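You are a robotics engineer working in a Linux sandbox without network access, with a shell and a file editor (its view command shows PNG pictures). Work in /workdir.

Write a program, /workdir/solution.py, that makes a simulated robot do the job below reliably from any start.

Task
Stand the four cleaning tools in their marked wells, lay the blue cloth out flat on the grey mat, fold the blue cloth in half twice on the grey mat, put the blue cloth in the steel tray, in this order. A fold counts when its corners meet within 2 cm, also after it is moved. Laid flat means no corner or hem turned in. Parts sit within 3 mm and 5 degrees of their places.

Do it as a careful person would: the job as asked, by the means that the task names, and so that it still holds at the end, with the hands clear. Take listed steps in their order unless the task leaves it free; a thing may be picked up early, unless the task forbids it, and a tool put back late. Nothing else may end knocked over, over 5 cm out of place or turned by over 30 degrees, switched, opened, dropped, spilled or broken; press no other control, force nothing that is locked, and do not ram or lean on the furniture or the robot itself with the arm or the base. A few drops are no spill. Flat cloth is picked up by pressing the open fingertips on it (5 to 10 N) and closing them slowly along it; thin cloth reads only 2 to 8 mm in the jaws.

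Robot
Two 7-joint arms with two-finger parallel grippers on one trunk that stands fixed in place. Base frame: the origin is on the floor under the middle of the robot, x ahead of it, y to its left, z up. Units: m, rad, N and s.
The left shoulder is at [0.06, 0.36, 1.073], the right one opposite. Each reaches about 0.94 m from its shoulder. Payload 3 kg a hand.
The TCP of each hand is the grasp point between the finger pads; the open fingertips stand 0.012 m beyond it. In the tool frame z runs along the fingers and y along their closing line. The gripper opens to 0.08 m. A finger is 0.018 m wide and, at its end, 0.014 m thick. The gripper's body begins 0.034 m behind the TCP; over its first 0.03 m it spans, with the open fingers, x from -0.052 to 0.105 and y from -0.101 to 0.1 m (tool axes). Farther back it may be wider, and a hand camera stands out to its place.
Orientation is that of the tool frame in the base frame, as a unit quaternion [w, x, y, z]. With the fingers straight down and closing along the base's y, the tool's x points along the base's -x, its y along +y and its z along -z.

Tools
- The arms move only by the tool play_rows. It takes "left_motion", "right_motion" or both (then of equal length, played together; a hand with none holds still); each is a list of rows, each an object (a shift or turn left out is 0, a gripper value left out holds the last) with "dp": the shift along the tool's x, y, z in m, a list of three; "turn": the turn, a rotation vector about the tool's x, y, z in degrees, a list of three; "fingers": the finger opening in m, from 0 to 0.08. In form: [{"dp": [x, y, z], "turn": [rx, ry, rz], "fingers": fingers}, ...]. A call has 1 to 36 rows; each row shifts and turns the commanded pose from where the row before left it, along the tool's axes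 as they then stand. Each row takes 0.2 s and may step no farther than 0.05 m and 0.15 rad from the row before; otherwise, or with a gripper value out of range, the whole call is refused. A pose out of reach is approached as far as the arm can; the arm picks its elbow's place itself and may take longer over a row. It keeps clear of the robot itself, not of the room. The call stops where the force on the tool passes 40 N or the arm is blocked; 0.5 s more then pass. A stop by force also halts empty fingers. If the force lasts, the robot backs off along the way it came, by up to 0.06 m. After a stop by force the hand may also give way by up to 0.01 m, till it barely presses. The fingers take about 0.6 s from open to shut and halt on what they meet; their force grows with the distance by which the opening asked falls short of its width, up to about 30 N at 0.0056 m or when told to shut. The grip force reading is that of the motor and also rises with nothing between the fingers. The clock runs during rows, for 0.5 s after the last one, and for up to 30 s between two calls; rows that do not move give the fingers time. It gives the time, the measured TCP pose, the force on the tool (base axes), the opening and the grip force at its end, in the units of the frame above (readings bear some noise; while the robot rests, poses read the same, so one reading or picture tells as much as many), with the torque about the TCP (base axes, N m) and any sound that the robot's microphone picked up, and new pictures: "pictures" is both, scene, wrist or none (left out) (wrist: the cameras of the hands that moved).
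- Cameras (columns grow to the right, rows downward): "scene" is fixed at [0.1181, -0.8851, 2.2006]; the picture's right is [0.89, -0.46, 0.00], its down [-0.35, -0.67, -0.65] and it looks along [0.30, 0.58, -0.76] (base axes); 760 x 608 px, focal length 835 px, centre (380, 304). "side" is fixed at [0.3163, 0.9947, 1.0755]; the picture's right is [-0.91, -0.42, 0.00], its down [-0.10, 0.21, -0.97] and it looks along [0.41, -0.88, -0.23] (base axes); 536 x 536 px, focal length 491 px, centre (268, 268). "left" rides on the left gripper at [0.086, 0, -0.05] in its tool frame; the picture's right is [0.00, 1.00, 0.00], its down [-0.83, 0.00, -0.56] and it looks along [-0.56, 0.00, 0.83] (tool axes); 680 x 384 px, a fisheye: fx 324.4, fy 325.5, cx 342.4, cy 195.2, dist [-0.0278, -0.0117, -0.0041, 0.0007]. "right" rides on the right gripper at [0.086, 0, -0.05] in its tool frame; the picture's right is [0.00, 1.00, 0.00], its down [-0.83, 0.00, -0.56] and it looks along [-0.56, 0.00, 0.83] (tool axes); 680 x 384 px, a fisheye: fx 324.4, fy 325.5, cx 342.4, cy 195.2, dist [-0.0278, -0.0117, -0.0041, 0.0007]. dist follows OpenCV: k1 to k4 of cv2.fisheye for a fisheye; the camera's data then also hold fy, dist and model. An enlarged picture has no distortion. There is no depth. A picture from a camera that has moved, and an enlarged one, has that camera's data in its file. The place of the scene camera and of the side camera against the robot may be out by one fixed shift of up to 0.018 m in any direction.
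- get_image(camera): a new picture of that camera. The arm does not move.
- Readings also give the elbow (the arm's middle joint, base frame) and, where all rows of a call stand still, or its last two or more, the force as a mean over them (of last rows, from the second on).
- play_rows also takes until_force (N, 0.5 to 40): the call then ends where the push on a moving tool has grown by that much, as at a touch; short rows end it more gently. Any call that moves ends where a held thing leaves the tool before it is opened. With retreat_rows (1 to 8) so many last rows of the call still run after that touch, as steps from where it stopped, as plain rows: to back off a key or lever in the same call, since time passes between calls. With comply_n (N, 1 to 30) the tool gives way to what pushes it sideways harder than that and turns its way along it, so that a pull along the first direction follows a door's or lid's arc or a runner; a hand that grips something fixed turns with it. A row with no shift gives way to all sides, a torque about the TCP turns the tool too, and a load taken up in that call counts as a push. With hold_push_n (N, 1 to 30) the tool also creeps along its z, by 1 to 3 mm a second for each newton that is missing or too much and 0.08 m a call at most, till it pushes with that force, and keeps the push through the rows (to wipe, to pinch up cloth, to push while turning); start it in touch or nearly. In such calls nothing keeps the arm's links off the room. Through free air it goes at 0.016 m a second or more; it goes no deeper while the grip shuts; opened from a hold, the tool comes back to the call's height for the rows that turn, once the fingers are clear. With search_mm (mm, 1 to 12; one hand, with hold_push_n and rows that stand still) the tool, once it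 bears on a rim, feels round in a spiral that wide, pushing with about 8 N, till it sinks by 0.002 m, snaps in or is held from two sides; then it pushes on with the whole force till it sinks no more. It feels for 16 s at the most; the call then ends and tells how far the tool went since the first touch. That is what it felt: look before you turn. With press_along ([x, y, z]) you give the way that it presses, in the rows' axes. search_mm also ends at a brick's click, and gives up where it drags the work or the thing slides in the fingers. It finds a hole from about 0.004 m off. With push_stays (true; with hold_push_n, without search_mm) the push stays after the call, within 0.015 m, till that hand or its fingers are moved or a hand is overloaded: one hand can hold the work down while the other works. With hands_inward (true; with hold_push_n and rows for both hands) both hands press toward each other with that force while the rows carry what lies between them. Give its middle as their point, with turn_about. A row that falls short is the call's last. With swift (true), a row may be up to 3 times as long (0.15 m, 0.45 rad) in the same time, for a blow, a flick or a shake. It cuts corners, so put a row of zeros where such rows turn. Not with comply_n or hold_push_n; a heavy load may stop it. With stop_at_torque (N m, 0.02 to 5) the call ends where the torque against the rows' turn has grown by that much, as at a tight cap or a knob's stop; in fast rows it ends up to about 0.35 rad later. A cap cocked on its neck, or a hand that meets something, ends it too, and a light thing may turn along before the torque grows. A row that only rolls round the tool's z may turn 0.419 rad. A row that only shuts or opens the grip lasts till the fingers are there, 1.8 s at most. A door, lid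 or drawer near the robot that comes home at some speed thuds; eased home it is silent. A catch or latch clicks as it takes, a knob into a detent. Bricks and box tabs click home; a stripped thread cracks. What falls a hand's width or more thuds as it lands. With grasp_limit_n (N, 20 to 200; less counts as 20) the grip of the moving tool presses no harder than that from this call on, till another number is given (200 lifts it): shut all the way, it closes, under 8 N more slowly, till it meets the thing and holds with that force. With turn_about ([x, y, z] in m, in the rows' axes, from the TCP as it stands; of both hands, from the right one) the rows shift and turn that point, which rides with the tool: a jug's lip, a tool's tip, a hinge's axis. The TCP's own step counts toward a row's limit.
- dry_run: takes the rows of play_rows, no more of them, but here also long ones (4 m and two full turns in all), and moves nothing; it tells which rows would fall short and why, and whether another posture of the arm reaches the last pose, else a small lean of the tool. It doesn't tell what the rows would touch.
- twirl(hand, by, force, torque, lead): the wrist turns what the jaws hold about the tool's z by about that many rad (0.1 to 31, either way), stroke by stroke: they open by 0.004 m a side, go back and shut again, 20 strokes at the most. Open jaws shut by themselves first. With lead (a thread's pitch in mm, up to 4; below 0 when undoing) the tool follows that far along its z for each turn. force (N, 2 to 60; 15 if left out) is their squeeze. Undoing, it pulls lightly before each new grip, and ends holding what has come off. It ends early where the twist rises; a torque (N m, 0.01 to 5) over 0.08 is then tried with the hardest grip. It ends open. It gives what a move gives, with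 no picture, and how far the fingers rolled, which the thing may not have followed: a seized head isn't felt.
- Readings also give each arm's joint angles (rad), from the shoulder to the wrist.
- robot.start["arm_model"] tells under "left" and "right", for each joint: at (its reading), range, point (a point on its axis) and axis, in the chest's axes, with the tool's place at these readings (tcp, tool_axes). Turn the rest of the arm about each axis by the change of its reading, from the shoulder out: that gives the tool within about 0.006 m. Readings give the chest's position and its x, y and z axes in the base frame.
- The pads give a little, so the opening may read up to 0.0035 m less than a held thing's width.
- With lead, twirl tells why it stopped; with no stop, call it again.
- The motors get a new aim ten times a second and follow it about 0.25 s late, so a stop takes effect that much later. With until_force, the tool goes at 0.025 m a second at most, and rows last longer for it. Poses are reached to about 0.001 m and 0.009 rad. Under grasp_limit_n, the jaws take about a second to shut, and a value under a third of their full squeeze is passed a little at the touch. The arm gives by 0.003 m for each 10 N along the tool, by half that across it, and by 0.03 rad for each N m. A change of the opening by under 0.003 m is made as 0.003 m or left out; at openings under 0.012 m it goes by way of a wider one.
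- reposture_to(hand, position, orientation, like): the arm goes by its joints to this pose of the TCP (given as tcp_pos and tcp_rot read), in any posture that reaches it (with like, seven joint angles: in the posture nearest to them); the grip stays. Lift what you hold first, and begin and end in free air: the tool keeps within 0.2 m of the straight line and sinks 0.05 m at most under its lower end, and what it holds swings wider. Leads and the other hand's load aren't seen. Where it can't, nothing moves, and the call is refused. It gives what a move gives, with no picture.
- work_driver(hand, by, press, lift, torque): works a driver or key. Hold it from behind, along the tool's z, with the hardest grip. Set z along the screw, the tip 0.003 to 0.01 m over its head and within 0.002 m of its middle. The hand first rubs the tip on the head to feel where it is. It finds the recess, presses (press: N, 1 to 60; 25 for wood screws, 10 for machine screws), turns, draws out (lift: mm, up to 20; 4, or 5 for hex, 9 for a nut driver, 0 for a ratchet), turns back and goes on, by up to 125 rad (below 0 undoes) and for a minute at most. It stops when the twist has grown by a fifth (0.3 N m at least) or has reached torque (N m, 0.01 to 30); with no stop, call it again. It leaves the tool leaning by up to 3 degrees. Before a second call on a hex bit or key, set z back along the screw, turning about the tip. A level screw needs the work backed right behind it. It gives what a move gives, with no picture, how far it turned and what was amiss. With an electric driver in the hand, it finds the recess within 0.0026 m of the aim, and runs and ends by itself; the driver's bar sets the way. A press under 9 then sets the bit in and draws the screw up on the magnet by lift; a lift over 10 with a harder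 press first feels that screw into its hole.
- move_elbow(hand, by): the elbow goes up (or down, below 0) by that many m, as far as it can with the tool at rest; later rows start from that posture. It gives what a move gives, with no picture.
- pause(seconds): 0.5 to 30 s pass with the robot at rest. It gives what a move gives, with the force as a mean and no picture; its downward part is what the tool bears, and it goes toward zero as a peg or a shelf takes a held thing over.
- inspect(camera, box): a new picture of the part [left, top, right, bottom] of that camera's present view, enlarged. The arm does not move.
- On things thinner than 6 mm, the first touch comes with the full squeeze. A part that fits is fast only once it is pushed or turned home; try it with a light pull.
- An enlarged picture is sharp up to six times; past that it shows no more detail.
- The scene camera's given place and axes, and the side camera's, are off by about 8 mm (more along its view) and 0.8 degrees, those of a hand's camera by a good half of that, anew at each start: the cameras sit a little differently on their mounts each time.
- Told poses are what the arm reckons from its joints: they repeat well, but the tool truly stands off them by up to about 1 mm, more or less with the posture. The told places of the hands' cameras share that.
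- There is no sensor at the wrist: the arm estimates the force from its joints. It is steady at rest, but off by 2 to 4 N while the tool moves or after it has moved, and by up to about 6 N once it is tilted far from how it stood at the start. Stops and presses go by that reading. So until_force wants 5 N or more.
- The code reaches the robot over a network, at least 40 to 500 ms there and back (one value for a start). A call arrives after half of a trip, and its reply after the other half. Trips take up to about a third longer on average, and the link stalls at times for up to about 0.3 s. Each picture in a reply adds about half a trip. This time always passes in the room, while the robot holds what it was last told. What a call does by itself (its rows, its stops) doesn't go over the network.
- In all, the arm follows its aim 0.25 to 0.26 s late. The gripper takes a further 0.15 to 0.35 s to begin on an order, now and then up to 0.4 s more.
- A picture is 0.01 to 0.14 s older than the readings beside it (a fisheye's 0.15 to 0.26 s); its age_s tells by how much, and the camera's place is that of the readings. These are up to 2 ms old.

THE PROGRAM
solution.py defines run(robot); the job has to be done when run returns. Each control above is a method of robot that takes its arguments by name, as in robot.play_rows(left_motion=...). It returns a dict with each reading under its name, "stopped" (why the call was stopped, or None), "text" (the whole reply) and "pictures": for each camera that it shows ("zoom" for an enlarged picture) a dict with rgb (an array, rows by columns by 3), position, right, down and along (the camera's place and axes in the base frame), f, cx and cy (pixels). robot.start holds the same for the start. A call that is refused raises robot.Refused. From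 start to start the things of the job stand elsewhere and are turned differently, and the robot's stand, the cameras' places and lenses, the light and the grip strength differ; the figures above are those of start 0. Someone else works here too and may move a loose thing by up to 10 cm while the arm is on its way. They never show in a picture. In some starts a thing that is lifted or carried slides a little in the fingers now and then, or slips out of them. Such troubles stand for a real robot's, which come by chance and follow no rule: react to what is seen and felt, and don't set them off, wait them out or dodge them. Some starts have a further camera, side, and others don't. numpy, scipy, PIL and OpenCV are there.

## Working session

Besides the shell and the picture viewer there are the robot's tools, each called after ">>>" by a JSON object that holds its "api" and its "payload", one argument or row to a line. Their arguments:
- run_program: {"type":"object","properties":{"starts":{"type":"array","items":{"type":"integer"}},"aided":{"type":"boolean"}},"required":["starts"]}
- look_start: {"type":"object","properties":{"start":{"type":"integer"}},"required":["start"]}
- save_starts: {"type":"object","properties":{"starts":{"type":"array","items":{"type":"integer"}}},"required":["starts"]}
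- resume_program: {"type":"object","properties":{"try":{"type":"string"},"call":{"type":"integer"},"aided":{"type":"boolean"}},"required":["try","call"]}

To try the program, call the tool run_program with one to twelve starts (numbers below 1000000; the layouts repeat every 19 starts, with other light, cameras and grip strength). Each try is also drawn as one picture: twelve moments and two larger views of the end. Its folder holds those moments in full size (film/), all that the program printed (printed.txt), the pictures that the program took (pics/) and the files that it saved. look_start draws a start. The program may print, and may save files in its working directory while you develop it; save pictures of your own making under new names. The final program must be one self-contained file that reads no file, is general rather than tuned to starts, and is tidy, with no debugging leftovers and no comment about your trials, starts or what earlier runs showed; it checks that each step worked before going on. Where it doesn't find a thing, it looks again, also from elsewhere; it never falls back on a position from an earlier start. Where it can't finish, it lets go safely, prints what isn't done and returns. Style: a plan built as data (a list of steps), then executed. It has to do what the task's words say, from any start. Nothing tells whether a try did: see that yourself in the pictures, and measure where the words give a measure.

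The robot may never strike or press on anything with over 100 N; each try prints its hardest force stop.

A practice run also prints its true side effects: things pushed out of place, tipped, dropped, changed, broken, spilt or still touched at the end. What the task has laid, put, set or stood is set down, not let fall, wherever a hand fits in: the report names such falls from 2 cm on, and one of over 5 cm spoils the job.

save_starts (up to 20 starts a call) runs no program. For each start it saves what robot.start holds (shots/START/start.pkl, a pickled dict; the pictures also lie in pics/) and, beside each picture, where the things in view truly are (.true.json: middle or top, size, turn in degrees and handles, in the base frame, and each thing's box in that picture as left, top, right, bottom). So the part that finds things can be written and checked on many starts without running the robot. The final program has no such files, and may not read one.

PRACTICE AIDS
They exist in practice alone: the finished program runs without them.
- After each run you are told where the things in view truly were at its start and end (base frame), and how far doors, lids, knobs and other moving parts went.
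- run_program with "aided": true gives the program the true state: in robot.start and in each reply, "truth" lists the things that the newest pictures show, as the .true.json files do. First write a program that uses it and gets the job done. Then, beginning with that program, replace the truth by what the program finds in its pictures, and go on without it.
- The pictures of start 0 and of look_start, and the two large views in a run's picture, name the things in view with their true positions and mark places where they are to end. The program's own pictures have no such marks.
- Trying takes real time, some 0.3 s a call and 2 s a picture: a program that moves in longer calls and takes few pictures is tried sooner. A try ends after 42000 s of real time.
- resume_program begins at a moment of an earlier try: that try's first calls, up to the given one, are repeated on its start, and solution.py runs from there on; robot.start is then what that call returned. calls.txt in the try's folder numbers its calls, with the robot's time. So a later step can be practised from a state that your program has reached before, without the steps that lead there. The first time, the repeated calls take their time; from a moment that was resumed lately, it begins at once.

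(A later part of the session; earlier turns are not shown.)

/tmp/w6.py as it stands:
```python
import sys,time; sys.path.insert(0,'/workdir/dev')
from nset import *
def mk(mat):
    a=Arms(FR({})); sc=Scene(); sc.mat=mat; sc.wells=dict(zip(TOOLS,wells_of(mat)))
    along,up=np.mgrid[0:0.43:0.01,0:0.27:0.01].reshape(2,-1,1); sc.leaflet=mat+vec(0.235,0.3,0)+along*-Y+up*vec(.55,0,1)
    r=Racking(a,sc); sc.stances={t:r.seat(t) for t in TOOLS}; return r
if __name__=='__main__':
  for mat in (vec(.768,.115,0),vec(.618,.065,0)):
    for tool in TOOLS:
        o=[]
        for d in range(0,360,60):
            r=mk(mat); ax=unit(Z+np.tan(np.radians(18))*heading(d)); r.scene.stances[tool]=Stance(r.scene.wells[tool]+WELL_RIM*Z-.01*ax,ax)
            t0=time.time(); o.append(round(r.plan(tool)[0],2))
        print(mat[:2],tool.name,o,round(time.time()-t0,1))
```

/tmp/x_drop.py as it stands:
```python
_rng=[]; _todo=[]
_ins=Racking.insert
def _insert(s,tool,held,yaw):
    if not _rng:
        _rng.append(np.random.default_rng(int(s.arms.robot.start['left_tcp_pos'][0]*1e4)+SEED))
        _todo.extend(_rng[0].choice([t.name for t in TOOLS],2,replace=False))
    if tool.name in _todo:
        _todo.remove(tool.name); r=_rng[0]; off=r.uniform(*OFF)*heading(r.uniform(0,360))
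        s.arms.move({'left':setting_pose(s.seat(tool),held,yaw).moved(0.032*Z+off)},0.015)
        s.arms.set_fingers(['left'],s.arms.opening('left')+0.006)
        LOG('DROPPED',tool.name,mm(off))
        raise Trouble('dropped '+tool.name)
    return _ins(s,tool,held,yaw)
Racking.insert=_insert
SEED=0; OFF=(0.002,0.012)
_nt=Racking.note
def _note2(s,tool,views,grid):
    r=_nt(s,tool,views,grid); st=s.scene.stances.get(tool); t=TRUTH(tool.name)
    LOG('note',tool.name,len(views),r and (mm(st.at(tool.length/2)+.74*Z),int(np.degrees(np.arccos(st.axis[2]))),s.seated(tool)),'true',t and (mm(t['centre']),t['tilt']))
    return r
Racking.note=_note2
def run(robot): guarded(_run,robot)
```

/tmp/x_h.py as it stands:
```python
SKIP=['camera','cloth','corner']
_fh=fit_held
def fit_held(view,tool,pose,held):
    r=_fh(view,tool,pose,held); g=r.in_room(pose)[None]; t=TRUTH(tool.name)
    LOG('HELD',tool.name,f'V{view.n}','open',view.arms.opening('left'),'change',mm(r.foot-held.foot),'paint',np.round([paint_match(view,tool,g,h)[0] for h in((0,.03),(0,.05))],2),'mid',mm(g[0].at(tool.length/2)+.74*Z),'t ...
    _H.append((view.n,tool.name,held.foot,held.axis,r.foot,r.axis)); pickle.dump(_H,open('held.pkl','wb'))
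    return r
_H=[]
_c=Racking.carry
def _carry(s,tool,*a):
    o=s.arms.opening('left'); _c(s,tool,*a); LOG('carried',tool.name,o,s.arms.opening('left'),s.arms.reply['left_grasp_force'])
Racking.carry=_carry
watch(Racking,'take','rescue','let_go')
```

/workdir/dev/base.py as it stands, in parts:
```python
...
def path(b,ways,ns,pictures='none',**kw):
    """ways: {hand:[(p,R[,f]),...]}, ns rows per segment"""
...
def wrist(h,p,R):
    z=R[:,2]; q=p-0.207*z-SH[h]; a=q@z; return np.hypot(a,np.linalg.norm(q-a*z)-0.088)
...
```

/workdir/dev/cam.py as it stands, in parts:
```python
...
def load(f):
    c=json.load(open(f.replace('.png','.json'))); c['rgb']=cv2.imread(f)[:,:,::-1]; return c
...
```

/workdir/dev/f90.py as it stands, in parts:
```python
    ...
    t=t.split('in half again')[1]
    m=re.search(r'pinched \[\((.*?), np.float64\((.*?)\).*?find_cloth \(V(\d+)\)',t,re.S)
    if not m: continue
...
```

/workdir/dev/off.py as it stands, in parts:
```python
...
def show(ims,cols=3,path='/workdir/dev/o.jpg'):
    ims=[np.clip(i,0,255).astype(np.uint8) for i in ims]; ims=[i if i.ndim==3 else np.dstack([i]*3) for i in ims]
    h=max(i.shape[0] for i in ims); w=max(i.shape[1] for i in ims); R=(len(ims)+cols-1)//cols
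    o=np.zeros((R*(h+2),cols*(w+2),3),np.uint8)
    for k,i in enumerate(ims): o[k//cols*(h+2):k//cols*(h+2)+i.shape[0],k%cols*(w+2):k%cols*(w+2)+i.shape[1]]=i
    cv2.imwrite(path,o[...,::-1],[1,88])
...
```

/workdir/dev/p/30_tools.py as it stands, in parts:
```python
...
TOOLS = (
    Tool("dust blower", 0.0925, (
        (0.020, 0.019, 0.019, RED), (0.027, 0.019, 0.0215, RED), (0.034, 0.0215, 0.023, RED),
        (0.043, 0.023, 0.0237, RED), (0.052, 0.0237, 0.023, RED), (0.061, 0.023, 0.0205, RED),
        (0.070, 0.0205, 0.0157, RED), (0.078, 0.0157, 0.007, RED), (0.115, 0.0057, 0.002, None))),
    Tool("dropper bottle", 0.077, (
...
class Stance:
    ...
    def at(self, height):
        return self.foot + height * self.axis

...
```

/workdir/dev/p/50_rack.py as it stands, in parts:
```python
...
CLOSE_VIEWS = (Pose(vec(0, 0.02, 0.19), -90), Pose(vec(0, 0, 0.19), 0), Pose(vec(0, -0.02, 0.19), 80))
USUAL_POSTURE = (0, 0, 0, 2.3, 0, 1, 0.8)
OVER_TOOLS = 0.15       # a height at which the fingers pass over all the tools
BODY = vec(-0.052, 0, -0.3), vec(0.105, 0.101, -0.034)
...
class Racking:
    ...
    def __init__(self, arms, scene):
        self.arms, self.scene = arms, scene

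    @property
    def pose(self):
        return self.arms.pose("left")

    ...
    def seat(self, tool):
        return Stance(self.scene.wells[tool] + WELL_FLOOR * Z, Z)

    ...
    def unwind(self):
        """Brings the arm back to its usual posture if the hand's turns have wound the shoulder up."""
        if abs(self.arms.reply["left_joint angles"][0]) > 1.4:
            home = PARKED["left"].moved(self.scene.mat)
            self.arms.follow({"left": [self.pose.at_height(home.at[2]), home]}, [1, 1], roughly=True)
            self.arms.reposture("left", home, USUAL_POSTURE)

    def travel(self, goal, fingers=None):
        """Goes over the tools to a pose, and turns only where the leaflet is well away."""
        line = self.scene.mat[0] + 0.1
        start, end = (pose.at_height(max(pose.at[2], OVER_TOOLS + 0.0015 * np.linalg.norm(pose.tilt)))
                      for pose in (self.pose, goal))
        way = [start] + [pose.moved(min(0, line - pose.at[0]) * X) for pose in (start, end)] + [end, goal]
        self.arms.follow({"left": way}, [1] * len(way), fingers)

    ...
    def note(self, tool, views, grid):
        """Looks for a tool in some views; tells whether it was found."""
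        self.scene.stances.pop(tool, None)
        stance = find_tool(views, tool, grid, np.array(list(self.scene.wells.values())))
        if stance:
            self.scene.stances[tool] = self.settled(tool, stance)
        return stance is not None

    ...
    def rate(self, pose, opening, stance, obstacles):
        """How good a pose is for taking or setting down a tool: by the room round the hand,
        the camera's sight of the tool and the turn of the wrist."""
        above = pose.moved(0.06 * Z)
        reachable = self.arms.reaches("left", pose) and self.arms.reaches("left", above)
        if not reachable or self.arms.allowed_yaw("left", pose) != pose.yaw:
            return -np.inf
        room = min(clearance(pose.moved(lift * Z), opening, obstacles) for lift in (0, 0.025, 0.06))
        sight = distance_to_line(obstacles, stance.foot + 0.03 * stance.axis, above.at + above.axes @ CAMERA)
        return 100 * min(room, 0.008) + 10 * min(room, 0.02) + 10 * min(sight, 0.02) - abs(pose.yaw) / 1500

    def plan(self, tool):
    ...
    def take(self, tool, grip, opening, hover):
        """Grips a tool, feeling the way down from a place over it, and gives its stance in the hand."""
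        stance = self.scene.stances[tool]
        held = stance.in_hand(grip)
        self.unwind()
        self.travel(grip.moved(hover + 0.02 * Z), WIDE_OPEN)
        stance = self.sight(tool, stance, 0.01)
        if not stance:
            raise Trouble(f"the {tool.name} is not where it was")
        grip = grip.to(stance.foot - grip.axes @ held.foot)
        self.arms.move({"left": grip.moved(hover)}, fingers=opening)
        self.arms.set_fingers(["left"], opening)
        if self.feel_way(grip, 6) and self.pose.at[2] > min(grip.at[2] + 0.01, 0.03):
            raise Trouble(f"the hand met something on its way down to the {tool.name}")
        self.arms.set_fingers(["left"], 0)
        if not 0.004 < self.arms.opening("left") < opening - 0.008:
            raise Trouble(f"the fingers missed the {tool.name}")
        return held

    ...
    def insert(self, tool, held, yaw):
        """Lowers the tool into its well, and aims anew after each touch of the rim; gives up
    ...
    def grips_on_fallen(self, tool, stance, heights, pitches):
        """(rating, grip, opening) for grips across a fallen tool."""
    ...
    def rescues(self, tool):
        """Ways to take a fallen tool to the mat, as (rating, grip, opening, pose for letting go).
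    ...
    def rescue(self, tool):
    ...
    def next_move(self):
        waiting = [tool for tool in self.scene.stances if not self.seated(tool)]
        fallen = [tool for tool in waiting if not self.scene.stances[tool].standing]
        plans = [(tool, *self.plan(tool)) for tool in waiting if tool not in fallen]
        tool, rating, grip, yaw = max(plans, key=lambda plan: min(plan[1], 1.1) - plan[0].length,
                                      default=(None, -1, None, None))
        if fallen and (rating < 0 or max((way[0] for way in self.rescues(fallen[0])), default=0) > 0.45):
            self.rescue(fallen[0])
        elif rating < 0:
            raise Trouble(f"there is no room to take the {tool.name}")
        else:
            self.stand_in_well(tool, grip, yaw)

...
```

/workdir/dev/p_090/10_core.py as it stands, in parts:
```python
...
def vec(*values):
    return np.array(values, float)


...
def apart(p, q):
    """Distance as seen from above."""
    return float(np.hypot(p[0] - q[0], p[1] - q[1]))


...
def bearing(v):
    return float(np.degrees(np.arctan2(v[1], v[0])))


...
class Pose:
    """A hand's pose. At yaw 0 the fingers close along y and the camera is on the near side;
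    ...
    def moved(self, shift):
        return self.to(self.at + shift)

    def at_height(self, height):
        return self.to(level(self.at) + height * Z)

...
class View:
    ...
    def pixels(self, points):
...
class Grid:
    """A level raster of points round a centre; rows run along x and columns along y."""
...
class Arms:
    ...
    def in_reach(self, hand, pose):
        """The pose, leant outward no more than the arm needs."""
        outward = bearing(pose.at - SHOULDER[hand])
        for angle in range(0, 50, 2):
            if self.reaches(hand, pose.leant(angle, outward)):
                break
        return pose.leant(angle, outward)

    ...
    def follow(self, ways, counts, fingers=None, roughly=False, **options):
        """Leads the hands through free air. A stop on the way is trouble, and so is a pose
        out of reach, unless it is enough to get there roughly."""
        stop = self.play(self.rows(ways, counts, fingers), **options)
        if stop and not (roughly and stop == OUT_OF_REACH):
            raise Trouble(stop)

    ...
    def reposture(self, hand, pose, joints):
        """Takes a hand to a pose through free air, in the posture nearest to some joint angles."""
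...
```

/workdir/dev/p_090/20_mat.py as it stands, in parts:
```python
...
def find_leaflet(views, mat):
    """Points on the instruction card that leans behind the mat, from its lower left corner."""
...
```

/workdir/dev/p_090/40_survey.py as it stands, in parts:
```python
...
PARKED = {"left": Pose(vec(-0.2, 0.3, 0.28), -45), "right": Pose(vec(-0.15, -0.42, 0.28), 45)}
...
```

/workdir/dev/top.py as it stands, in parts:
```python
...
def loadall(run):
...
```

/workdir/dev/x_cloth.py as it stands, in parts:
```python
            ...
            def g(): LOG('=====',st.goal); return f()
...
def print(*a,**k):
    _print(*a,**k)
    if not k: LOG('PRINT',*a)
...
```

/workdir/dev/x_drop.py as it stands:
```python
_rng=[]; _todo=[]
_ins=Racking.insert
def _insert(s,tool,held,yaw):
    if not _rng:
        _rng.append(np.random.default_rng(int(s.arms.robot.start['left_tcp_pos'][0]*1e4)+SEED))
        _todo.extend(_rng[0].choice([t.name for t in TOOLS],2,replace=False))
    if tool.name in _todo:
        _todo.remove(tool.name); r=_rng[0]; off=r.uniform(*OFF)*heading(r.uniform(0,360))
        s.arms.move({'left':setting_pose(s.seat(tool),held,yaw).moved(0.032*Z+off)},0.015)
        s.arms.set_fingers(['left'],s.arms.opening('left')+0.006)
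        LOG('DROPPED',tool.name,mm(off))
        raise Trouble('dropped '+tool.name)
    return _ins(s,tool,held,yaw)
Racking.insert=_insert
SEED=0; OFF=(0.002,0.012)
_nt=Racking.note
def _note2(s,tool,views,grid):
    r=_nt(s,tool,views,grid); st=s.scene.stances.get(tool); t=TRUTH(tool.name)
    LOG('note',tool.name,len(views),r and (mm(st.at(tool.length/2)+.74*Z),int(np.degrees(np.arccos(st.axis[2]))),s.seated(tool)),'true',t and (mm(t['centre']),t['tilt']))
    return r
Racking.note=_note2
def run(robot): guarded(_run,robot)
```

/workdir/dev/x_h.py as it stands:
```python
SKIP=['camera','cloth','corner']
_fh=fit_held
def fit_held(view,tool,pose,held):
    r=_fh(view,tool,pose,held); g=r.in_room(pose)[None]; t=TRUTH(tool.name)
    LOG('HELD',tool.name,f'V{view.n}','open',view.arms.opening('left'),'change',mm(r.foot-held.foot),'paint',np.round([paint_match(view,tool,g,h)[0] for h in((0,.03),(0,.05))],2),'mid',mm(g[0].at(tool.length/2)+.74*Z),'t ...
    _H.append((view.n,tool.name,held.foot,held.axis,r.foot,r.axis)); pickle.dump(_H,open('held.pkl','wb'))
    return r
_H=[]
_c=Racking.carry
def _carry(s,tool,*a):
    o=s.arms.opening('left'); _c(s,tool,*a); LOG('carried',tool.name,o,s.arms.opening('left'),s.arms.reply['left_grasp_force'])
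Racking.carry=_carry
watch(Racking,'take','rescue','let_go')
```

```bash
cd /workdir; sed -n 116,122p runs/092_start7/joints.txt | cut -d']' -f1; echo; sed -n 204,208p runs/092_start12/joints.txt | cut -d']' -f1; sed -n 56,61p runs/092_start9/joints.txt | cut -d']' -f1; grep "^\[5[5-9]\|^\[6[01] " runs/092_start9/log.txt | cut -c1-260 | grep STOP; grep "^\[5[34] " runs/092_start12/log.txt | grep STOP | cut -c1-300; python3 - <<'E'
import pickle
s=pickle.load(open('/workdir/shots/0/start.pkl','rb')); print(s['arm_model']['left']['range'])
E
cat > /tmp/w7.py <<'E'
import sys; sys.path.insert(0,'/workdir/dev')
from top import *
ims=[]
for run,n,p in (('092_start12',47,vec(.577,.397,.015)),('092_start14',136,vec(.781,.433,.02)),('092_start7',165,vec(.73,.454,.01))):
    V=loadall(run); k=max(x for x in V if x<=n); v=V[k][0]; p=v.pixels(p).astype(int); r=130
    im=np.pad(v.rgb,((200,200),(200,200),(0,0)))[p[1]+200-r:p[1]+200+r,p[0]+200-r:p[0]+200+r]
    ims.append(cv2.resize(im,(360,360),interpolation=cv2.INTER_CUBIC))
show(ims)
E
python3 /tmp/w7.py
```

```text
116 play_rows [2.04, -1.06, -1.89, 1.91, -1.14, 1.14, -1.14
117 play_rows [2.14, -1.2, -2.07, 1.85, -1.3, 1.01, -1.09
118 play_rows [2.14, -1.2, -2.07, 1.85, -1.31, 1.01, -1.09
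119 play_rows [2.08, -1.12, -1.98, 1.9, -1.22, 1.08, -1.12
120 play_rows [2.86, -0.77, -2.25, 2.08, -0.9, 0.77, 2.08
121 play_rows [2.86, -0.8, -2.26, 2.06, -0.91, 0.77, 2.06
122 play_rows [2.86, -0.8, -2.26, 2.06, -0.91, 0.77, 2.06

204 play_rows [2.8, -0.44, -2.86, 2.28, -0.86, 0.54, 2.08
205 play_rows [2.79, -0.44, -2.85, 2.28, -0.85, 0.54, 2.07
206 play_rows [2.35, -0.19, -2.37, 2.33, -0.64, 0.74, 1.87
207 play_rows [2.3, 0.87, -2.48, 2.83, 0.55, 1.12, -1.42
209 play_rows [1.13, 0.82, -1.47, 1.82, 0.84, 1.34, 1.02
56 play_rows [2.22, -1.29, -2.0, 1.37, -1.19, 1.23, -0.8
57 play_rows [2.86, -1.18, -2.25, 1.33, -0.75, 1.63, 1.93
58 play_rows [2.85, -1.23, -2.23, 1.32, -0.79, 1.62, 1.95
59 play_rows [2.85, -1.23, -2.23, 1.32, -0.79, 1.62, 1.95
60 play_rows [2.83, -1.21, -2.22, 1.35, -0.78, 1.63, 1.95
61 play_rows [2.86, -1.29, -2.08, 1.17, -0.88, 1.8, 1.95
[58 138s]    STOP stopped in row 8 (left hand): the force on the tool changed by as much as was asked; the commanded pose now li
[60 141s]    STOP stopped in row 1 (left hand): the force on the tool passed its limit at 42 N (the readings are from after the 
[[-2.86234, 2.86234], [-1.72788, 1.72788], [-2.86234, 2.86234], [0.10472, 3.03687], [-2.86234, 2.86234], [-0.57596, 3.12414], [-3.64774, 2.07694]]
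```

View /workdir/dev/o.jpg

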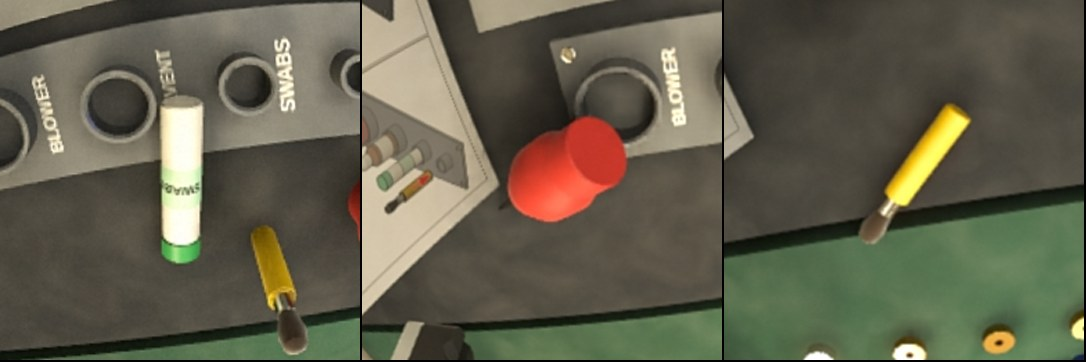

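```bash
cd /workdir; sed -n 1,200p runs/092_start12/log.txt | grep -A3 "^\[47 " | cut -c1-420 | tail -3; sed -n 48,55p runs/092_start12/joints.txt | cut -d']' -f1; grep -B1 "TROUBLE the hand met" runs/092_start{12,14,2,2001}/log.txt runs/091_start2001/log.txt | grep STOP | sed 's/.*start//; s/(left.*//' | tr '\n' ' '; ls runs/092_start12/film runs/092_start9/film | tr '\n' ' '
```

```text
[54 119s]    TEXT left hand out of reach, approached as far as the arm can: row 14 (row 14: joint 3, 7 at its end (1 is at the shoulder); short by 0.007 m and 0.017 rad)
[54 122s] take (., swab tube, P([0.5764 0.3928 0.018 ] y80 t[16.8 -2.9]), 0.0406, [0.   0.   0.11]) TROUBLE the hand met something on its way down to the swab tube
[54 122s] rescue (., swab tube) TROUBLE the hand met something on its way down to the swab tube
48 play_rows [2.29, 0.86, -2.47, 2.82, 0.55, 1.13, -1.42
49 reposture_to [0.93, -1.3, -1.0, 2.76, -0.95, 1.51, -0.17
50 play_rows [2.16, -0.37, -2.17, 2.31, -0.92, 0.78, 2.07
51 play_rows [2.16, -0.37, -2.17, 2.31, -0.92, 0.78, 2.07
52 play_rows [2.35, -0.36, -2.37, 2.31, -0.9, 0.72, 2.08
53 play_rows [2.34, -0.36, -2.37, 2.31, -0.9, 0.72, 2.08
54 play_rows [2.79, -0.44, -2.86, 2.29, -0.86, 0.53, 2.08
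55 play_rows [2.79, -0.44, -2.86, 2.29, -0.86, 0.53, 2.08
14/log.txt-[141 332s]    STOP stopped in row 23  14/log.txt-[180 453s]    STOP stopped in row 23  14/log.txt-[219 580s]    STOP stopped in row 23  14/log.txt-[260 711s]    STOP stopped in row 23  2/log.txt-[53 131s]    STOP stopped in row 20  2001/log.txt-[195 407s]    STOP stopped in row 6  2001/log.txt-[190 411s]    STOP stopped in row 15  runs/092_start12/film: 00_0s.png 01_22s.png 02_55s.png 03_88s.png 04_122s.png 05_159s.png 06_215s.png 07_272s.png 08_345s.png 09_429s.png 10_552s.png 11_674s.png  runs/092_start9/film: 00_0s.png 01_35s.png 02_65s.png 03_122s.png 04_183s.png 05_263s.png 06_365s.png 07_460s.png 08_666s.png 09_917s.png 10_1022s.png 11_1177s.png 
```

```bash
cd /workdir; python3 - <<'E'
import sys; sys.path.insert(0,'/tmp'); from sub import sub
sub('50_rack.py',[
('''USUAL_POSTURE = (0, 0, 0, 2.3, 0, 1, 0.8)
''','''HOME = Pose(vec(0.7, 0.36, 0.36), 0)        # high over everything on the bench
HOME_POSTURE = (0, 0.3, 0, 1.7, 0, 1.15, 0)
'''),
('''            home = PARKED["left"].moved(self.scene.mat)
            self.arms.follow({"left": [self.pose.at_height(home.at[2]), home]}, [1, 1], roughly=True)
            self.arms.reposture("left", home, USUAL_POSTURE)
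''','''            way = [self.arms.in_reach("left", self.pose.at_height(0.3)), HOME]
            self.arms.follow({"left": way}, [1, 1], roughly=True)
            self.arms.reposture("left", HOME, HOME_POSTURE)
'''),
('''        self.arms, self.scene = arms, scene

    @property
    def pose''','''        self.arms, self.scene = arms, scene
        self.tried = []     # the grips so far; one that comes up again has not worked

    @property
    def pose'''),
('''        """How good a pose is for taking or setting down a tool: by the room round the hand,
        the camera's sight of the tool and the turn of the wrist."""''',
'''        """How good a pose is for taking or setting down a tool: by the room round the hand,
        the camera's sight of the tool, the turn of the wrist and the failures with it."""'''),
('''        return 100 * min(room, 0.008) + 10 * min(room, 0.02) + 10 * min(sight, 0.02) - abs(pose.yaw) / 1500
''','''        failures = sum(apart(pose.at, old.at) < 0.008 and abs(pose.axes - old.axes).max() < 0.15 for old in self.tried)
        return (100 * min(room, 0.008) + 10 * min(room, 0.02) + 10 * min(sight, 0.02)
                - abs(pose.yaw) / 1500 - 0.5 * failures)
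'''),
('''        self.unwind()
        self.travel(grip.moved(hover''','''        self.unwind()
        self.tried.append(grip)
        self.travel(grip.moved(hover'''),
('''        fallen = [tool for tool in waiting if not self.scene.stances[tool].standing]
''','''        fallen = {tool: max((way[0] for way in self.rescues(tool)), default=-np.inf)
                  for tool in waiting if not self.scene.stances[tool].standing}
'''),
('''        if fallen and (rating < 0 or max((way[0] for way in self.rescues(fallen[0])), default=0) > 0.45):
            self.rescue(fallen[0])
''','''        if fallen and (rating < 0 or max(fallen.values()) > 0.45):
            self.rescue(max(fallen, key=fallen.get))
'''),
])
E
grep "note" runs/092_start7/log.txt | sed -n '/^\[1[5-9][0-9] /p' | sed 's/ \+/ /g' | cut -c1-130 | head -5
cat > /tmp/w8.py <<'E'
import sys; sys.path.insert(0,'/workdir/dev'); sys.path.insert(0,'/tmp')
from w6 import *
V=loadall('092_start7'); ks=sorted(V); mat=vec(.618,.065,0); r=mk(mat)
r.scene.leaflet=find_leaflet([V[k][0] for k in ks[1:6]],mat); print(r.scene.leaflet[0])
vs=[V[k][0] for k in ks if k<=165][-3:]; b=TOOLS[3]
r.scene.stances={TOOLS[0]:r.seat(TOOLS[0])}
print(r.note(b,vs,Grid(vec(.73,.454,0),.09,.09,.003)),r.scene.stances[b],bearing(r.scene.stances[b].axis))
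G=sorted(r.grips_on_fallen(b,r.scene.stances[b],(b.grip,.045,.03,.012),(0,17,-14,-28,-42)),key=lambda g:-g[0])
print([(round(g[0],2),round(g[1].yaw)) for g in G[:6]]); print(sorted([round(w[0],2) for w in r.rescues(b)])[-3:])
E
python3 /tmp/w8.py | sed 's/np.float64//g'
```

```text
[165 404s] note lens brush 3 ([729.0, 455.1, 749.7], 86, False) true ([730.0, 454.0, 748.0], 90)
[175 428s] note dropper bottle 3 False true ([530.0, 144.0, 757.0], 90)
[175 428s] note swab tube 3 False true ([504.0, 14.0, 754.0], 89)
[175 428s] note lens brush 3 ([726.3, 451.4, 753.3], 84, False) true ([730.0, 454.0, 748.0], 90)
[182 447s] note dropper bottle 6 ([528.4, 146.1, 758.7], 90, False) true ([530.0, 144.0, 757.0], 90)
[0.811 0.418 0.   ]
True Stance(foot=array([0.6933, 0.4182, 0.0065]), axis=array([0.6944, 0.7168, 0.0633])) 45.90571144297999
[(0.78, -134), (0.77, -134), (0.73, -134), ((0.67), -134), ((0.59), 46), ((0.54), -134)]
[0.93, 0.93, 0.93]
```

```bash
cd /workdir; dev/build.sh dev/x_log.py dev/x_cloth.py dev/x_h.py dev/x_drop.py
```

```text
1886 lines
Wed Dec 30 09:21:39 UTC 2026
```

>>> {"api": "run_program", "payload": {
  "starts": [7,9,12,15,16,17,18,4],
  "aided": true
}}

```text
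start 7: the program ran to its end; ended at 216 s after 112 calls; force stops 0; side effects: none; picture: runs/093_start7/film.png
truly, at the start (base frame, m): dust blower middle [0.524, 0.376, 0.797], turned -86.0 degrees; dropper bottle middle [0.614, 0.437, 0.785], turned 36.0 degrees; swab tube middle [0.744, 0.397, 0.789], turned -72.0 degrees; lens brush middle [0.681, 0.405, 0.791], turned -58.0 degrees; blue cloth middle [0.537, -0.288, 0.746], its own corners [[0.483, -0.405, 0.741], [0.641, -0.425, 0.741], [0.52, -0.208, 0.749], [0.447, -0.144, 0.741]], 51% lying open; grey mat top [0.618, 0.065, 0.742], turned -90.0 degrees; steel tray top [0.763, -0.26, 0.744], turned -90.0 degrees; steel tray middle [0.763, -0.26, 0.752], turned -90.0 degrees
truly, at the end (base frame, m): dust blower middle [0.725, 0.296, 0.803], turned -85.0 degrees; dropper bottle middle [0.652, 0.296, 0.791], turned 107.0 degrees; swab tube middle [0.584, 0.295, 0.795], turned -71.0 degrees; lens brush middle [0.522, 0.294, 0.798], turned 2.0 degrees; blue cloth middle [0.537, -0.288, 0.746], its own corners [[0.483, -0.405, 0.741], [0.641, -0.425, 0.741], [0.52, -0.208, 0.749], [0.447, -0.144, 0.741]], 51% lying open; grey mat top [0.618, 0.065, 0.742], turned -90.0 degrees; steel tray top [0.763, -0.26, 0.744], turned -90.0 degrees; thumb nut middle [0.618, 0.598, 0.746], turned 90.0 degrees; thumb nut middle [0.688, 0.598, 0.746], turned 90.0 degrees; thumb nut middle [0.758, 0.598, 0.746], turned 90.0 degrees; leaflet middle [0.941, 0.214, 0.873], turned -82.0 degrees; cooling plate middle [0.643, 0.698, 0.745], turned -90.0 degrees; glass trap chamber middle [0.833, 0.598, 0.775], turned -90.0 degrees
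Trouble: dropped dropper bottle
Trouble: dropped swab tube
The job is done.

start 9: the program ran to its end; ended at 982 s after 386 calls; force stops 0; side effects: ck brush on the floor; picture: runs/093_start9/film.png
truly, at the start (base frame, m): dust blower middle [0.561, 0.563, 0.797], turned -99.0 degrees; dropper bottle middle [0.784, 0.497, 0.785], turned -113.0 degrees; swab tube middle [0.84, 0.432, 0.789], turned -56.0 degrees; lens brush middle [0.601, 0.491, 0.791], turned -64.0 degrees; blue cloth middle [0.548, -0.184, 0.746], its own corners [[0.459, -0.277, 0.741], [0.601, -0.348, 0.741], [0.558, -0.103, 0.749], [0.511, -0.019, 0.741]], 51% lying open; grey mat top [0.668, 0.165, 0.742], turned -90.0 degrees; steel tray top [0.813, -0.16, 0.744], turned -90.0 degrees; steel tray middle [0.813, -0.16, 0.752], turned -90.0 degrees; thumb nut middle [0.668, 0.698, 0.746], turned 90.0 degrees
truly, at the end (base frame, m): dust blower middle [0.776, 0.395, 0.803], turned -99.0 degrees; dropper bottle middle [0.702, 0.395, 0.791], turned 95.0 degrees; swab tube middle [0.634, 0.396, 0.795], turned 105.0 degrees; lens brush middle [0.328, 0.483, 0.008], turned -167.0 degrees; blue cloth middle [0.548, -0.184, 0.746], its own corners [[0.459, -0.277, 0.741], [0.601, -0.348, 0.741], [0.558, -0.103, 0.749], [0.511, -0.019, 0.741]], 51% lying open; grey mat top [0.668, 0.165, 0.742], turned -90.0 degrees; steel tray top [0.813, -0.16, 0.744], turned -90.0 degrees; thumb nut middle [0.668, 0.698, 0.746], turned 90.0 degrees; thumb nut middle [0.738, 0.698, 0.746], turned 90.0 degrees; cooling plate middle [0.693, 0.797, 0.745], turned -90.0 degrees
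Trouble: dropped dropper bottle
Trouble: stopped in row 5 (left hand): the held thing left the tool; the commanded pose is now the measured one
Trouble: the hand met something on its way down to the swab tube
Trouble: dropped lens brush
Trouble: the lens brush is not in its well
Trouble: the lens brush is not in its well
Trouble: the lens brush is not in its well
Trouble: the lens brush is not in its well
Trouble: the lens brush is not in its well
Trouble: the lens brush is not in its well
Not done: stand the four tools in their wells

start 12: the program ran to its end; ended at 809 s after 373 calls; force stops 0; side effects: none; picture: runs/093_start12/film.png
truly, at the start (base frame, m): dust blower middle [0.453, 0.434, 0.797], turned -16.0 degrees; dropper bottle middle [0.854, 0.445, 0.785], turned -27.0 degrees; swab tube middle [0.583, 0.458, 0.789], turned -114.0 degrees; lens brush middle [0.531, 0.45, 0.791], turned -123.0 degrees; blue cloth middle [0.454, -0.252, 0.746], its own corners [[0.364, -0.344, 0.741], [0.505, -0.417, 0.741], [0.465, -0.172, 0.749], [0.418, -0.086, 0.741]], 51% lying open; grey mat top [0.568, 0.115, 0.742], turned -90.0 degrees; steel tray top [0.713, -0.21, 0.744], turned -90.0 degrees; steel tray middle [0.713, -0.21, 0.752], turned -90.0 degrees; thumb nut middle [0.568, 0.648, 0.746], turned 90.0 degrees; thumb nut middle [0.638, 0.648, 0.746], turned 90.0 degrees
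truly, at the end (base frame, m): dust blower middle [0.675, 0.345, 0.803], turned -16.0 degrees; dropper bottle middle [0.601, 0.345, 0.791], turned 86.0 degrees; swab tube middle [0.534, 0.345, 0.795], turned -2.0 degrees; lens brush middle [0.472, 0.344, 0.798], turned 97.0 degrees; blue cloth middle [0.454, -0.252, 0.746], its own corners [[0.364, -0.344, 0.741], [0.505, -0.417, 0.741], [0.465, -0.172, 0.749], [0.418, -0.086, 0.741]], 51% lying open; grey mat top [0.568, 0.115, 0.742], turned -90.0 degrees; steel tray top [0.713, -0.21, 0.744], turned -90.0 degrees; thumb nut middle [0.568, 0.648, 0.746], turned 90.0 degrees; thumb nut middle [0.638, 0.648, 0.746], turned 90.0 degrees; leaflet middle [0.906, 0.178, 0.873], turned -85.0 degrees; thumb nut middle [0.708, 0.648, 0.746], turned 90.0 degrees; glass trap chamber middle [0.783, 0.648, 0.775], turned -90.0 degrees; cooling plate middle [0.593, 0.747, 0.745], turned -90.0 degrees; magnet coil middle [0.743, 0.748, 0.749], turned -90.0 degrees
Trouble: dropped swab tube
Trouble: dropped lens brush
Trouble: stopped in row 5 (left hand): the held thing left the tool; the commanded pose is now the measured one
Trouble: the lens brush is not where it was
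Trouble: the lens brush is not where it was
Trouble: the lens brush is not where it was
Trouble: the lens brush is not where it was
Trouble: stopped in row 10 (left hand): the held thing left the tool; the commanded pose is now the measured one
Trouble: stopped in row 4 (left hand): the held thing left the tool; the commanded pose is now the measured one
The job is done.

start 15: the program ran to its end; ended at 634 s after 286 calls; force stops 0; side effects: none; picture: runs/093_start15/film.png
truly, at the start (base frame, m): dust blower middle [0.574, 0.466, 0.797], turned -129.0 degrees; dropper bottle middle [0.662, 0.485, 0.785], turned -38.0 degrees; swab tube middle [0.71, 0.428, 0.789], turned -74.0 degrees; lens brush middle [0.731, 0.468, 0.791], turned -92.0 degrees; blue cloth middle [0.546, -0.241, 0.746], its own corners [[0.464, -0.341, 0.741], [0.613, -0.4, 0.741], [0.55, -0.159, 0.749], [0.495, -0.079, 0.741]], 51% lying open; grey mat top [0.668, 0.115, 0.742], turned -90.0 degrees; steel tray top [0.813, -0.21, 0.744], turned -90.0 degrees; thumb nut middle [0.668, 0.648, 0.746], turned 90.0 degrees; thumb nut middle [0.738, 0.648, 0.746], turned 90.0 degrees; steel tray middle [0.813, -0.21, 0.752], turned -90.0 degrees
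truly, at the end (base frame, m): dust blower middle [0.775, 0.346, 0.803], turned 97.0 degrees; dropper bottle middle [0.701, 0.345, 0.791], turned 11.0 degrees; swab tube middle [0.634, 0.345, 0.795], turned 87.0 degrees; lens brush middle [0.572, 0.345, 0.797], turned -92.0 degrees; blue cloth middle [0.546, -0.241, 0.746], its own corners [[0.464, -0.341, 0.741], [0.613, -0.4, 0.741], [0.55, -0.159, 0.749], [0.495, -0.079, 0.741]], 51% lying open; grey mat top [0.668, 0.115, 0.742], turned -90.0 degrees; steel tray top [0.813, -0.21, 0.744], turned -90.0 degrees; leaflet middle [0.987, 0.228, 0.873], turned -84.0 degrees; thumb nut middle [0.808, 0.648, 0.746], turned 90.0 degrees; thumb nut middle [0.738, 0.648, 0.746], turned 90.0 degrees; glass trap chamber middle [0.883, 0.648, 0.775], turned -90.0 degrees; thumb nut middle [0.668, 0.648, 0.746], turned 90.0 degrees; magnet coil middle [0.842, 0.748, 0.749], turned -90.0 degrees; cooling plate middle [0.693, 0.748, 0.745], turned -90.0 degrees
Trouble: dropped dropper bottle
Trouble: dropped dust blower
Trouble: the swab tube is not where it was
The job is done.

start 16: the program ran to its end; ended at 410 s after 211 calls; force stops 1, the hardest at 40 N; side effects: none; picture: runs/093_start16/film.png
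truly, at the start (base frame, m): dust blower middle [0.798, 0.401, 0.797], turned -98.0 degrees; dropper bottle middle [0.575, 0.422, 0.785], turned -39.0 degrees; swab tube middle [0.715, 0.407, 0.789], turned -115.0 degrees; lens brush middle [0.655, 0.399, 0.791], turned -92.0 degrees; blue cloth middle [0.564, -0.316, 0.746], its own corners [[0.494, -0.427, 0.741], [0.649, -0.465, 0.741], [0.557, -0.234, 0.748], [0.493, -0.161, 0.741]], 51% lying open; grey mat top [0.668, 0.065, 0.742], turned -90.0 degrees; steel tray top [0.813, -0.26, 0.744], turned -90.0 degrees; steel tray middle [0.813, -0.26, 0.752], turned -90.0 degrees
truly, at the end (base frame, m): dust blower middle [0.775, 0.295, 0.803], turned -112.0 degrees; dropper bottle middle [0.702, 0.295, 0.791], turned -23.0 degrees; swab tube middle [0.634, 0.294, 0.795], turned -100.0 degrees; lens brush middle [0.572, 0.295, 0.797], turned -133.0 degrees; blue cloth middle [0.564, -0.316, 0.746], its own corners [[0.494, -0.427, 0.741], [0.649, -0.465, 0.741], [0.557, -0.234, 0.748], [0.493, -0.161, 0.741]], 51% lying open; grey mat top [0.668, 0.065, 0.742], turned -90.0 degrees; steel tray top [0.813, -0.26, 0.744], turned -90.0 degrees; leaflet middle [1.01, 0.239, 0.873], turned -92.0 degrees; thumb nut middle [0.808, 0.598, 0.746], turned 90.0 degrees; thumb nut middle [0.738, 0.598, 0.746], turned 90.0 degrees; glass trap chamber middle [0.883, 0.598, 0.775], turned -90.0 degrees; thumb nut middle [0.668, 0.598, 0.746], turned 90.0 degrees; magnet coil middle [0.843, 0.698, 0.749], turned -90.0 degrees; cooling plate middle [0.693, 0.697, 0.745], turned -90.0 degrees
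Trouble: dropped lens brush
Trouble: stopped in row 26 (left hand): the force on the tool passed its limit at 40 N (the readings are from after the stop); the commanded pose is now the measured one
Trouble: the fingers missed the lens brush
Trouble: dropped dust blower
The job is done.

start 17: the program ran to its end; ended at 354 s after 179 calls; force stops 0; side effects: none; picture: runs/093_start17/film.png
truly, at the start (base frame, m): dust blower middle [0.543, 0.456, 0.797], turned -177.0 degrees; dropper bottle middle [0.867, 0.434, 0.785], turned 131.0 degrees; swab tube middle [0.728, 0.469, 0.789], turned -97.0 degrees; lens brush middle [0.618, 0.47, 0.791], turned -86.0 degrees; blue cloth middle [0.555, -0.252, 0.746], its own corners [[0.478, -0.358, 0.741], [0.631, -0.408, 0.741], [0.553, -0.17, 0.749], [0.495, -0.093, 0.741]], 51% lying open; grey mat top [0.668, 0.115, 0.742], turned -90.0 degrees; steel tray top [0.813, -0.21, 0.744], turned -90.0 degrees; thumb nut middle [0.668, 0.648, 0.746], turned 90.0 degrees; thumb nut middle [0.738, 0.648, 0.746], turned 90.0 degrees; thumb nut middle [0.808, 0.648, 0.746], turned 90.0 degrees; cooling plate middle [0.693, 0.747, 0.745], turned -90.0 degrees; steel tray middle [0.813, -0.21, 0.752], turned -90.0 degrees
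truly, at the end (base frame, m): dust blower middle [0.775, 0.345, 0.803], turned -37.0 degrees; dropper bottle middle [0.701, 0.345, 0.791], turned 131.0 degrees; swab tube middle [0.634, 0.345, 0.795], turned -90.0 degrees; lens brush middle [0.572, 0.344, 0.797], turned -41.0 degrees; blue cloth middle [0.555, -0.252, 0.746], its own corners [[0.478, -0.358, 0.741], [0.631, -0.408, 0.741], [0.553, -0.17, 0.749], [0.495, -0.093, 0.741]], 51% lying open; grey mat top [0.668, 0.115, 0.742], turned -90.0 degrees; steel tray top [0.813, -0.21, 0.744], turned -90.0 degrees; leaflet middle [1.013, 0.22, 0.873], turned -93.0 degrees; thumb nut middle [0.808, 0.648, 0.746], turned 90.0 degrees; thumb nut middle [0.738, 0.648, 0.746], turned 90.0 degrees; glass trap chamber middle [0.883, 0.648, 0.775], turned -90.0 degrees; thumb nut middle [0.668, 0.648, 0.746], turned 90.0 degrees; magnet coil middle [0.843, 0.748, 0.749], turned -90.0 degrees; cooling plate middle [0.693, 0.747, 0.745], turned -90.0 degrees
Trouble: dropped swab tube
Trouble: dropped dust blower
Trouble: the hand met something on its way down to the dust blower
The job is done.

start 18: the program ran to its end; ended at 565 s after 250 calls; force stops 0; side effects: none; picture: runs/093_start18/film.png
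truly, at the start (base frame, m): dust blower middle [0.717, 0.352, 0.797], turned -40.0 degrees; dropper bottle middle [0.74, 0.433, 0.785], turned 156.0 degrees; swab tube middle [0.602, 0.435, 0.789], turned -95.0 degrees; lens brush middle [0.535, 0.392, 0.791], turned -89.0 degrees; blue cloth middle [0.418, -0.266, 0.746], its own corners [[0.351, -0.378, 0.741], [0.507, -0.414, 0.741], [0.409, -0.185, 0.749], [0.344, -0.113, 0.741]], 51% lying open; grey mat top [0.568, 0.065, 0.742], turned -90.0 degrees; steel tray top [0.713, -0.26, 0.744], turned -90.0 degrees; steel tray middle [0.713, -0.26, 0.752], turned -90.0 degrees; thumb nut middle [0.568, 0.598, 0.746], turned 90.0 degrees
truly, at the end (base frame, m): dust blower middle [0.675, 0.295, 0.803], turned -38.0 degrees; dropper bottle middle [0.602, 0.295, 0.791], turned 38.0 degrees; swab tube middle [0.534, 0.295, 0.795], turned 80.0 degrees; lens brush middle [0.472, 0.294, 0.798], turned -20.0 degrees; blue cloth middle [0.418, -0.266, 0.746], its own corners [[0.351, -0.378, 0.741], [0.507, -0.414, 0.741], [0.409, -0.185, 0.749], [0.344, -0.113, 0.741]], 51% lying open; grey mat top [0.568, 0.065, 0.742], turned -90.0 degrees; steel tray top [0.713, -0.26, 0.744], turned -90.0 degrees; leaflet middle [0.893, 0.114, 0.873], turned -89.0 degrees; thumb nut middle [0.708, 0.598, 0.746], turned 90.0 degrees; thumb nut middle [0.638, 0.598, 0.746], turned 90.0 degrees; glass trap chamber middle [0.783, 0.598, 0.775], turned -90.0 degrees; thumb nut middle [0.568, 0.598, 0.746], turned 90.0 degrees; magnet coil middle [0.743, 0.698, 0.749], turned -90.0 degrees; cooling plate middle [0.593, 0.697, 0.745], turned -90.0 degrees
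Trouble: dropped dropper bottle
Trouble: dropped swab tube
The job is done.

start 4: the program ran to its end; ended at 473 s after 225 calls; force stops 0; side effects: none; picture: runs/093_start4/film.png
truly, at the start (base frame, m): dust blower middle [0.569, 0.405, 0.797], turned 84.0 degrees; dropper bottle middle [0.563, 0.329, 0.785], turned 33.0 degrees; swab tube middle [0.782, 0.365, 0.789], turned -86.0 degrees; lens brush middle [0.655, 0.413, 0.791], turned -71.0 degrees; blue cloth middle [0.621, -0.301, 0.746], its own corners [[0.561, -0.415, 0.741], [0.718, -0.443, 0.741], [0.607, -0.22, 0.749], [0.539, -0.152, 0.741]], 51% lying open; grey mat top [0.718, 0.065, 0.742], turned -90.0 degrees; steel tray top [0.863, -0.26, 0.744], turned -90.0 degrees; thumb nut middle [0.718, 0.598, 0.746], turned 90.0 degrees; thumb nut middle [0.788, 0.598, 0.746], turned 90.0 degrees
truly, at the end (base frame, m): dust blower middle [0.826, 0.294, 0.803], turned -90.0 degrees; dropper bottle middle [0.752, 0.295, 0.791], turned 34.0 degrees; swab tube middle [0.684, 0.295, 0.795], turned -86.0 degrees; lens brush middle [0.675, 0.328, 0.754], turned -34.0 degrees; blue cloth middle [0.621, -0.301, 0.746], its own corners [[0.561, -0.415, 0.741], [0.718, -0.443, 0.741], [0.607, -0.22, 0.749], [0.539, -0.152, 0.741]], 51% lying open; grey mat top [0.718, 0.065, 0.742], turned -90.0 degrees; steel tray top [0.863, -0.26, 0.744], turned -90.0 degrees; thumb nut middle [0.718, 0.598, 0.746], turned 90.0 degrees; thumb nut middle [0.788, 0.598, 0.746], turned 90.0 degrees; leaflet middle [1.024, 0.209, 0.873], turned -90.0 degrees; thumb nut middle [0.858, 0.598, 0.746], turned 90.0 degrees; glass trap chamber middle [0.933, 0.598, 0.775], turned -90.0 degrees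; cooling plate middle [0.743, 0.697, 0.745], turned -90.0 degrees
Trouble: dropped dust blower
Trouble: dropped lens brush
Trouble: the dust blower is not where it was
Trouble: there is no room to take the fallen lens brush
Trouble: there is no room to take the fallen lens brush
Trouble: there is no room to take the fallen lens brush
Trouble: there is no room to take the fallen lens brush
Trouble: there is no room to take the fallen lens brush
Trouble: there is no room to take the fallen lens brush
Trouble: there is no room to take the fallen lens brush
Not done: stand the four tools in their wells
```

```bash
cd /workdir; F(){ sed -e 's/ \+/ /g' -e 's/dropper //g;s/lens //g;s/dust //g;s/swab //g;s/stopped in //;s/(left hand): //' | cut -c1-${1:-150}; }; echo 16; grep -B4 -A1 "passed its limit" runs/093_start16/log.txt | head -7| F 170; echo 12; grep "brush" runs/093_start12/log.txt | grep "note\|take" | sed -n '/^\[1[5-9][0-9] \|^\[2[0-9][0-9] /p' | F 135 | head -12
```

```text
16
[74 122s] note brush 3 ([536.8, 372.1, 752.0], 90, False) true ([537.0, 371.0, 751.0], 95)
[81 138s] note brush 3 ([536.6, 372.4, 753.2], 91, False) true ([537.0, 371.0, 751.0], 95)
[88 154s] STOP row 22 the force on the tool changed by as much as was asked; the commanded pose now l
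[89 160s] take (brush, P([0.5461 0.3532 0.018 ] y-64 t[0. 0.]), 0.0340, [0. 0. 0.11]) -> S([-0.03 0. 0.0031] [0.999 0. 0.032]) | true [0.538, 0.372, 0.751] tilt 95
[91 162s] STOP row 26 the force on the tool passed its limit at 40 N (the readings are from after the
[91 169s] rescue (., brush) TROUBLE row 26 the force on the tool passed its limit at 40 N (the readings are from after the stop); the commanded pose is now the measured o
[91 169s] PRINT Trouble: row 26 the force on the tool passed its limit at 40 N (the readings are from after the stop); the commanded pose is now the measured one
12
[153 339s] note brush 3 ([456.2, 588.0, 753.3], 89, False) true ([456.0, 585.0, 748.0], 90)
[155 347s] take (., brush, P([0.4774 0.5844 0.018 ] y-10 t[0. 0.]), 0.0340, [0. 0. 0.11]) TROUBLE the brush is not where it was
[164 362s] note brush 3 ([455.5, 580.6, 746.9], 91, False) true ([456.0, 585.0, 748.0], 90)
[178 398s] note brush 3 ([455.9, 584.9, 748.4], 90, False) true ([456.0, 585.0, 748.0], 90)
[180 405s] take (., brush, P([0.4623 0.5838 0.018 ] y-10 t[0. 0.]), 0.0340, [0. 0. 0.11]) TROUBLE the brush is not where it was
[189 420s] note brush 3 ([456.0, 581.2, 746.2], 90, False) true ([456.0, 585.0, 748.0], 90)
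[203 454s] note brush 3 ([456.0, 586.3, 749.3], 91, False) true ([456.0, 585.0, 748.0], 90)
[205 462s] take (., brush, P([0.4772 0.5827 0.018 ] y-10 t[ 2.4 13.8]), 0.0340, [0. 0. 0.11]) TROUBLE the brush is not where it was
[214 477s] note brush 3 ([455.4, 580.5, 746.6], 89, False) true ([456.0, 585.0, 748.0], 90)
[228 509s] note brush 3 ([456.1, 584.8, 747.7], 91, False) true ([456.0, 585.0, 748.0], 90)
[230 516s] take (., brush, P([0.495 0.5784 0.018 ] y-9 t[0. 0.]), 0.0340, [0. 0. 0.11]) TROUBLE the brush is not where it was
[239 531s] note brush 3 ([455.2, 580.5, 747.6], 87, False) true ([456.0, 585.0, 748.0], 90)
```

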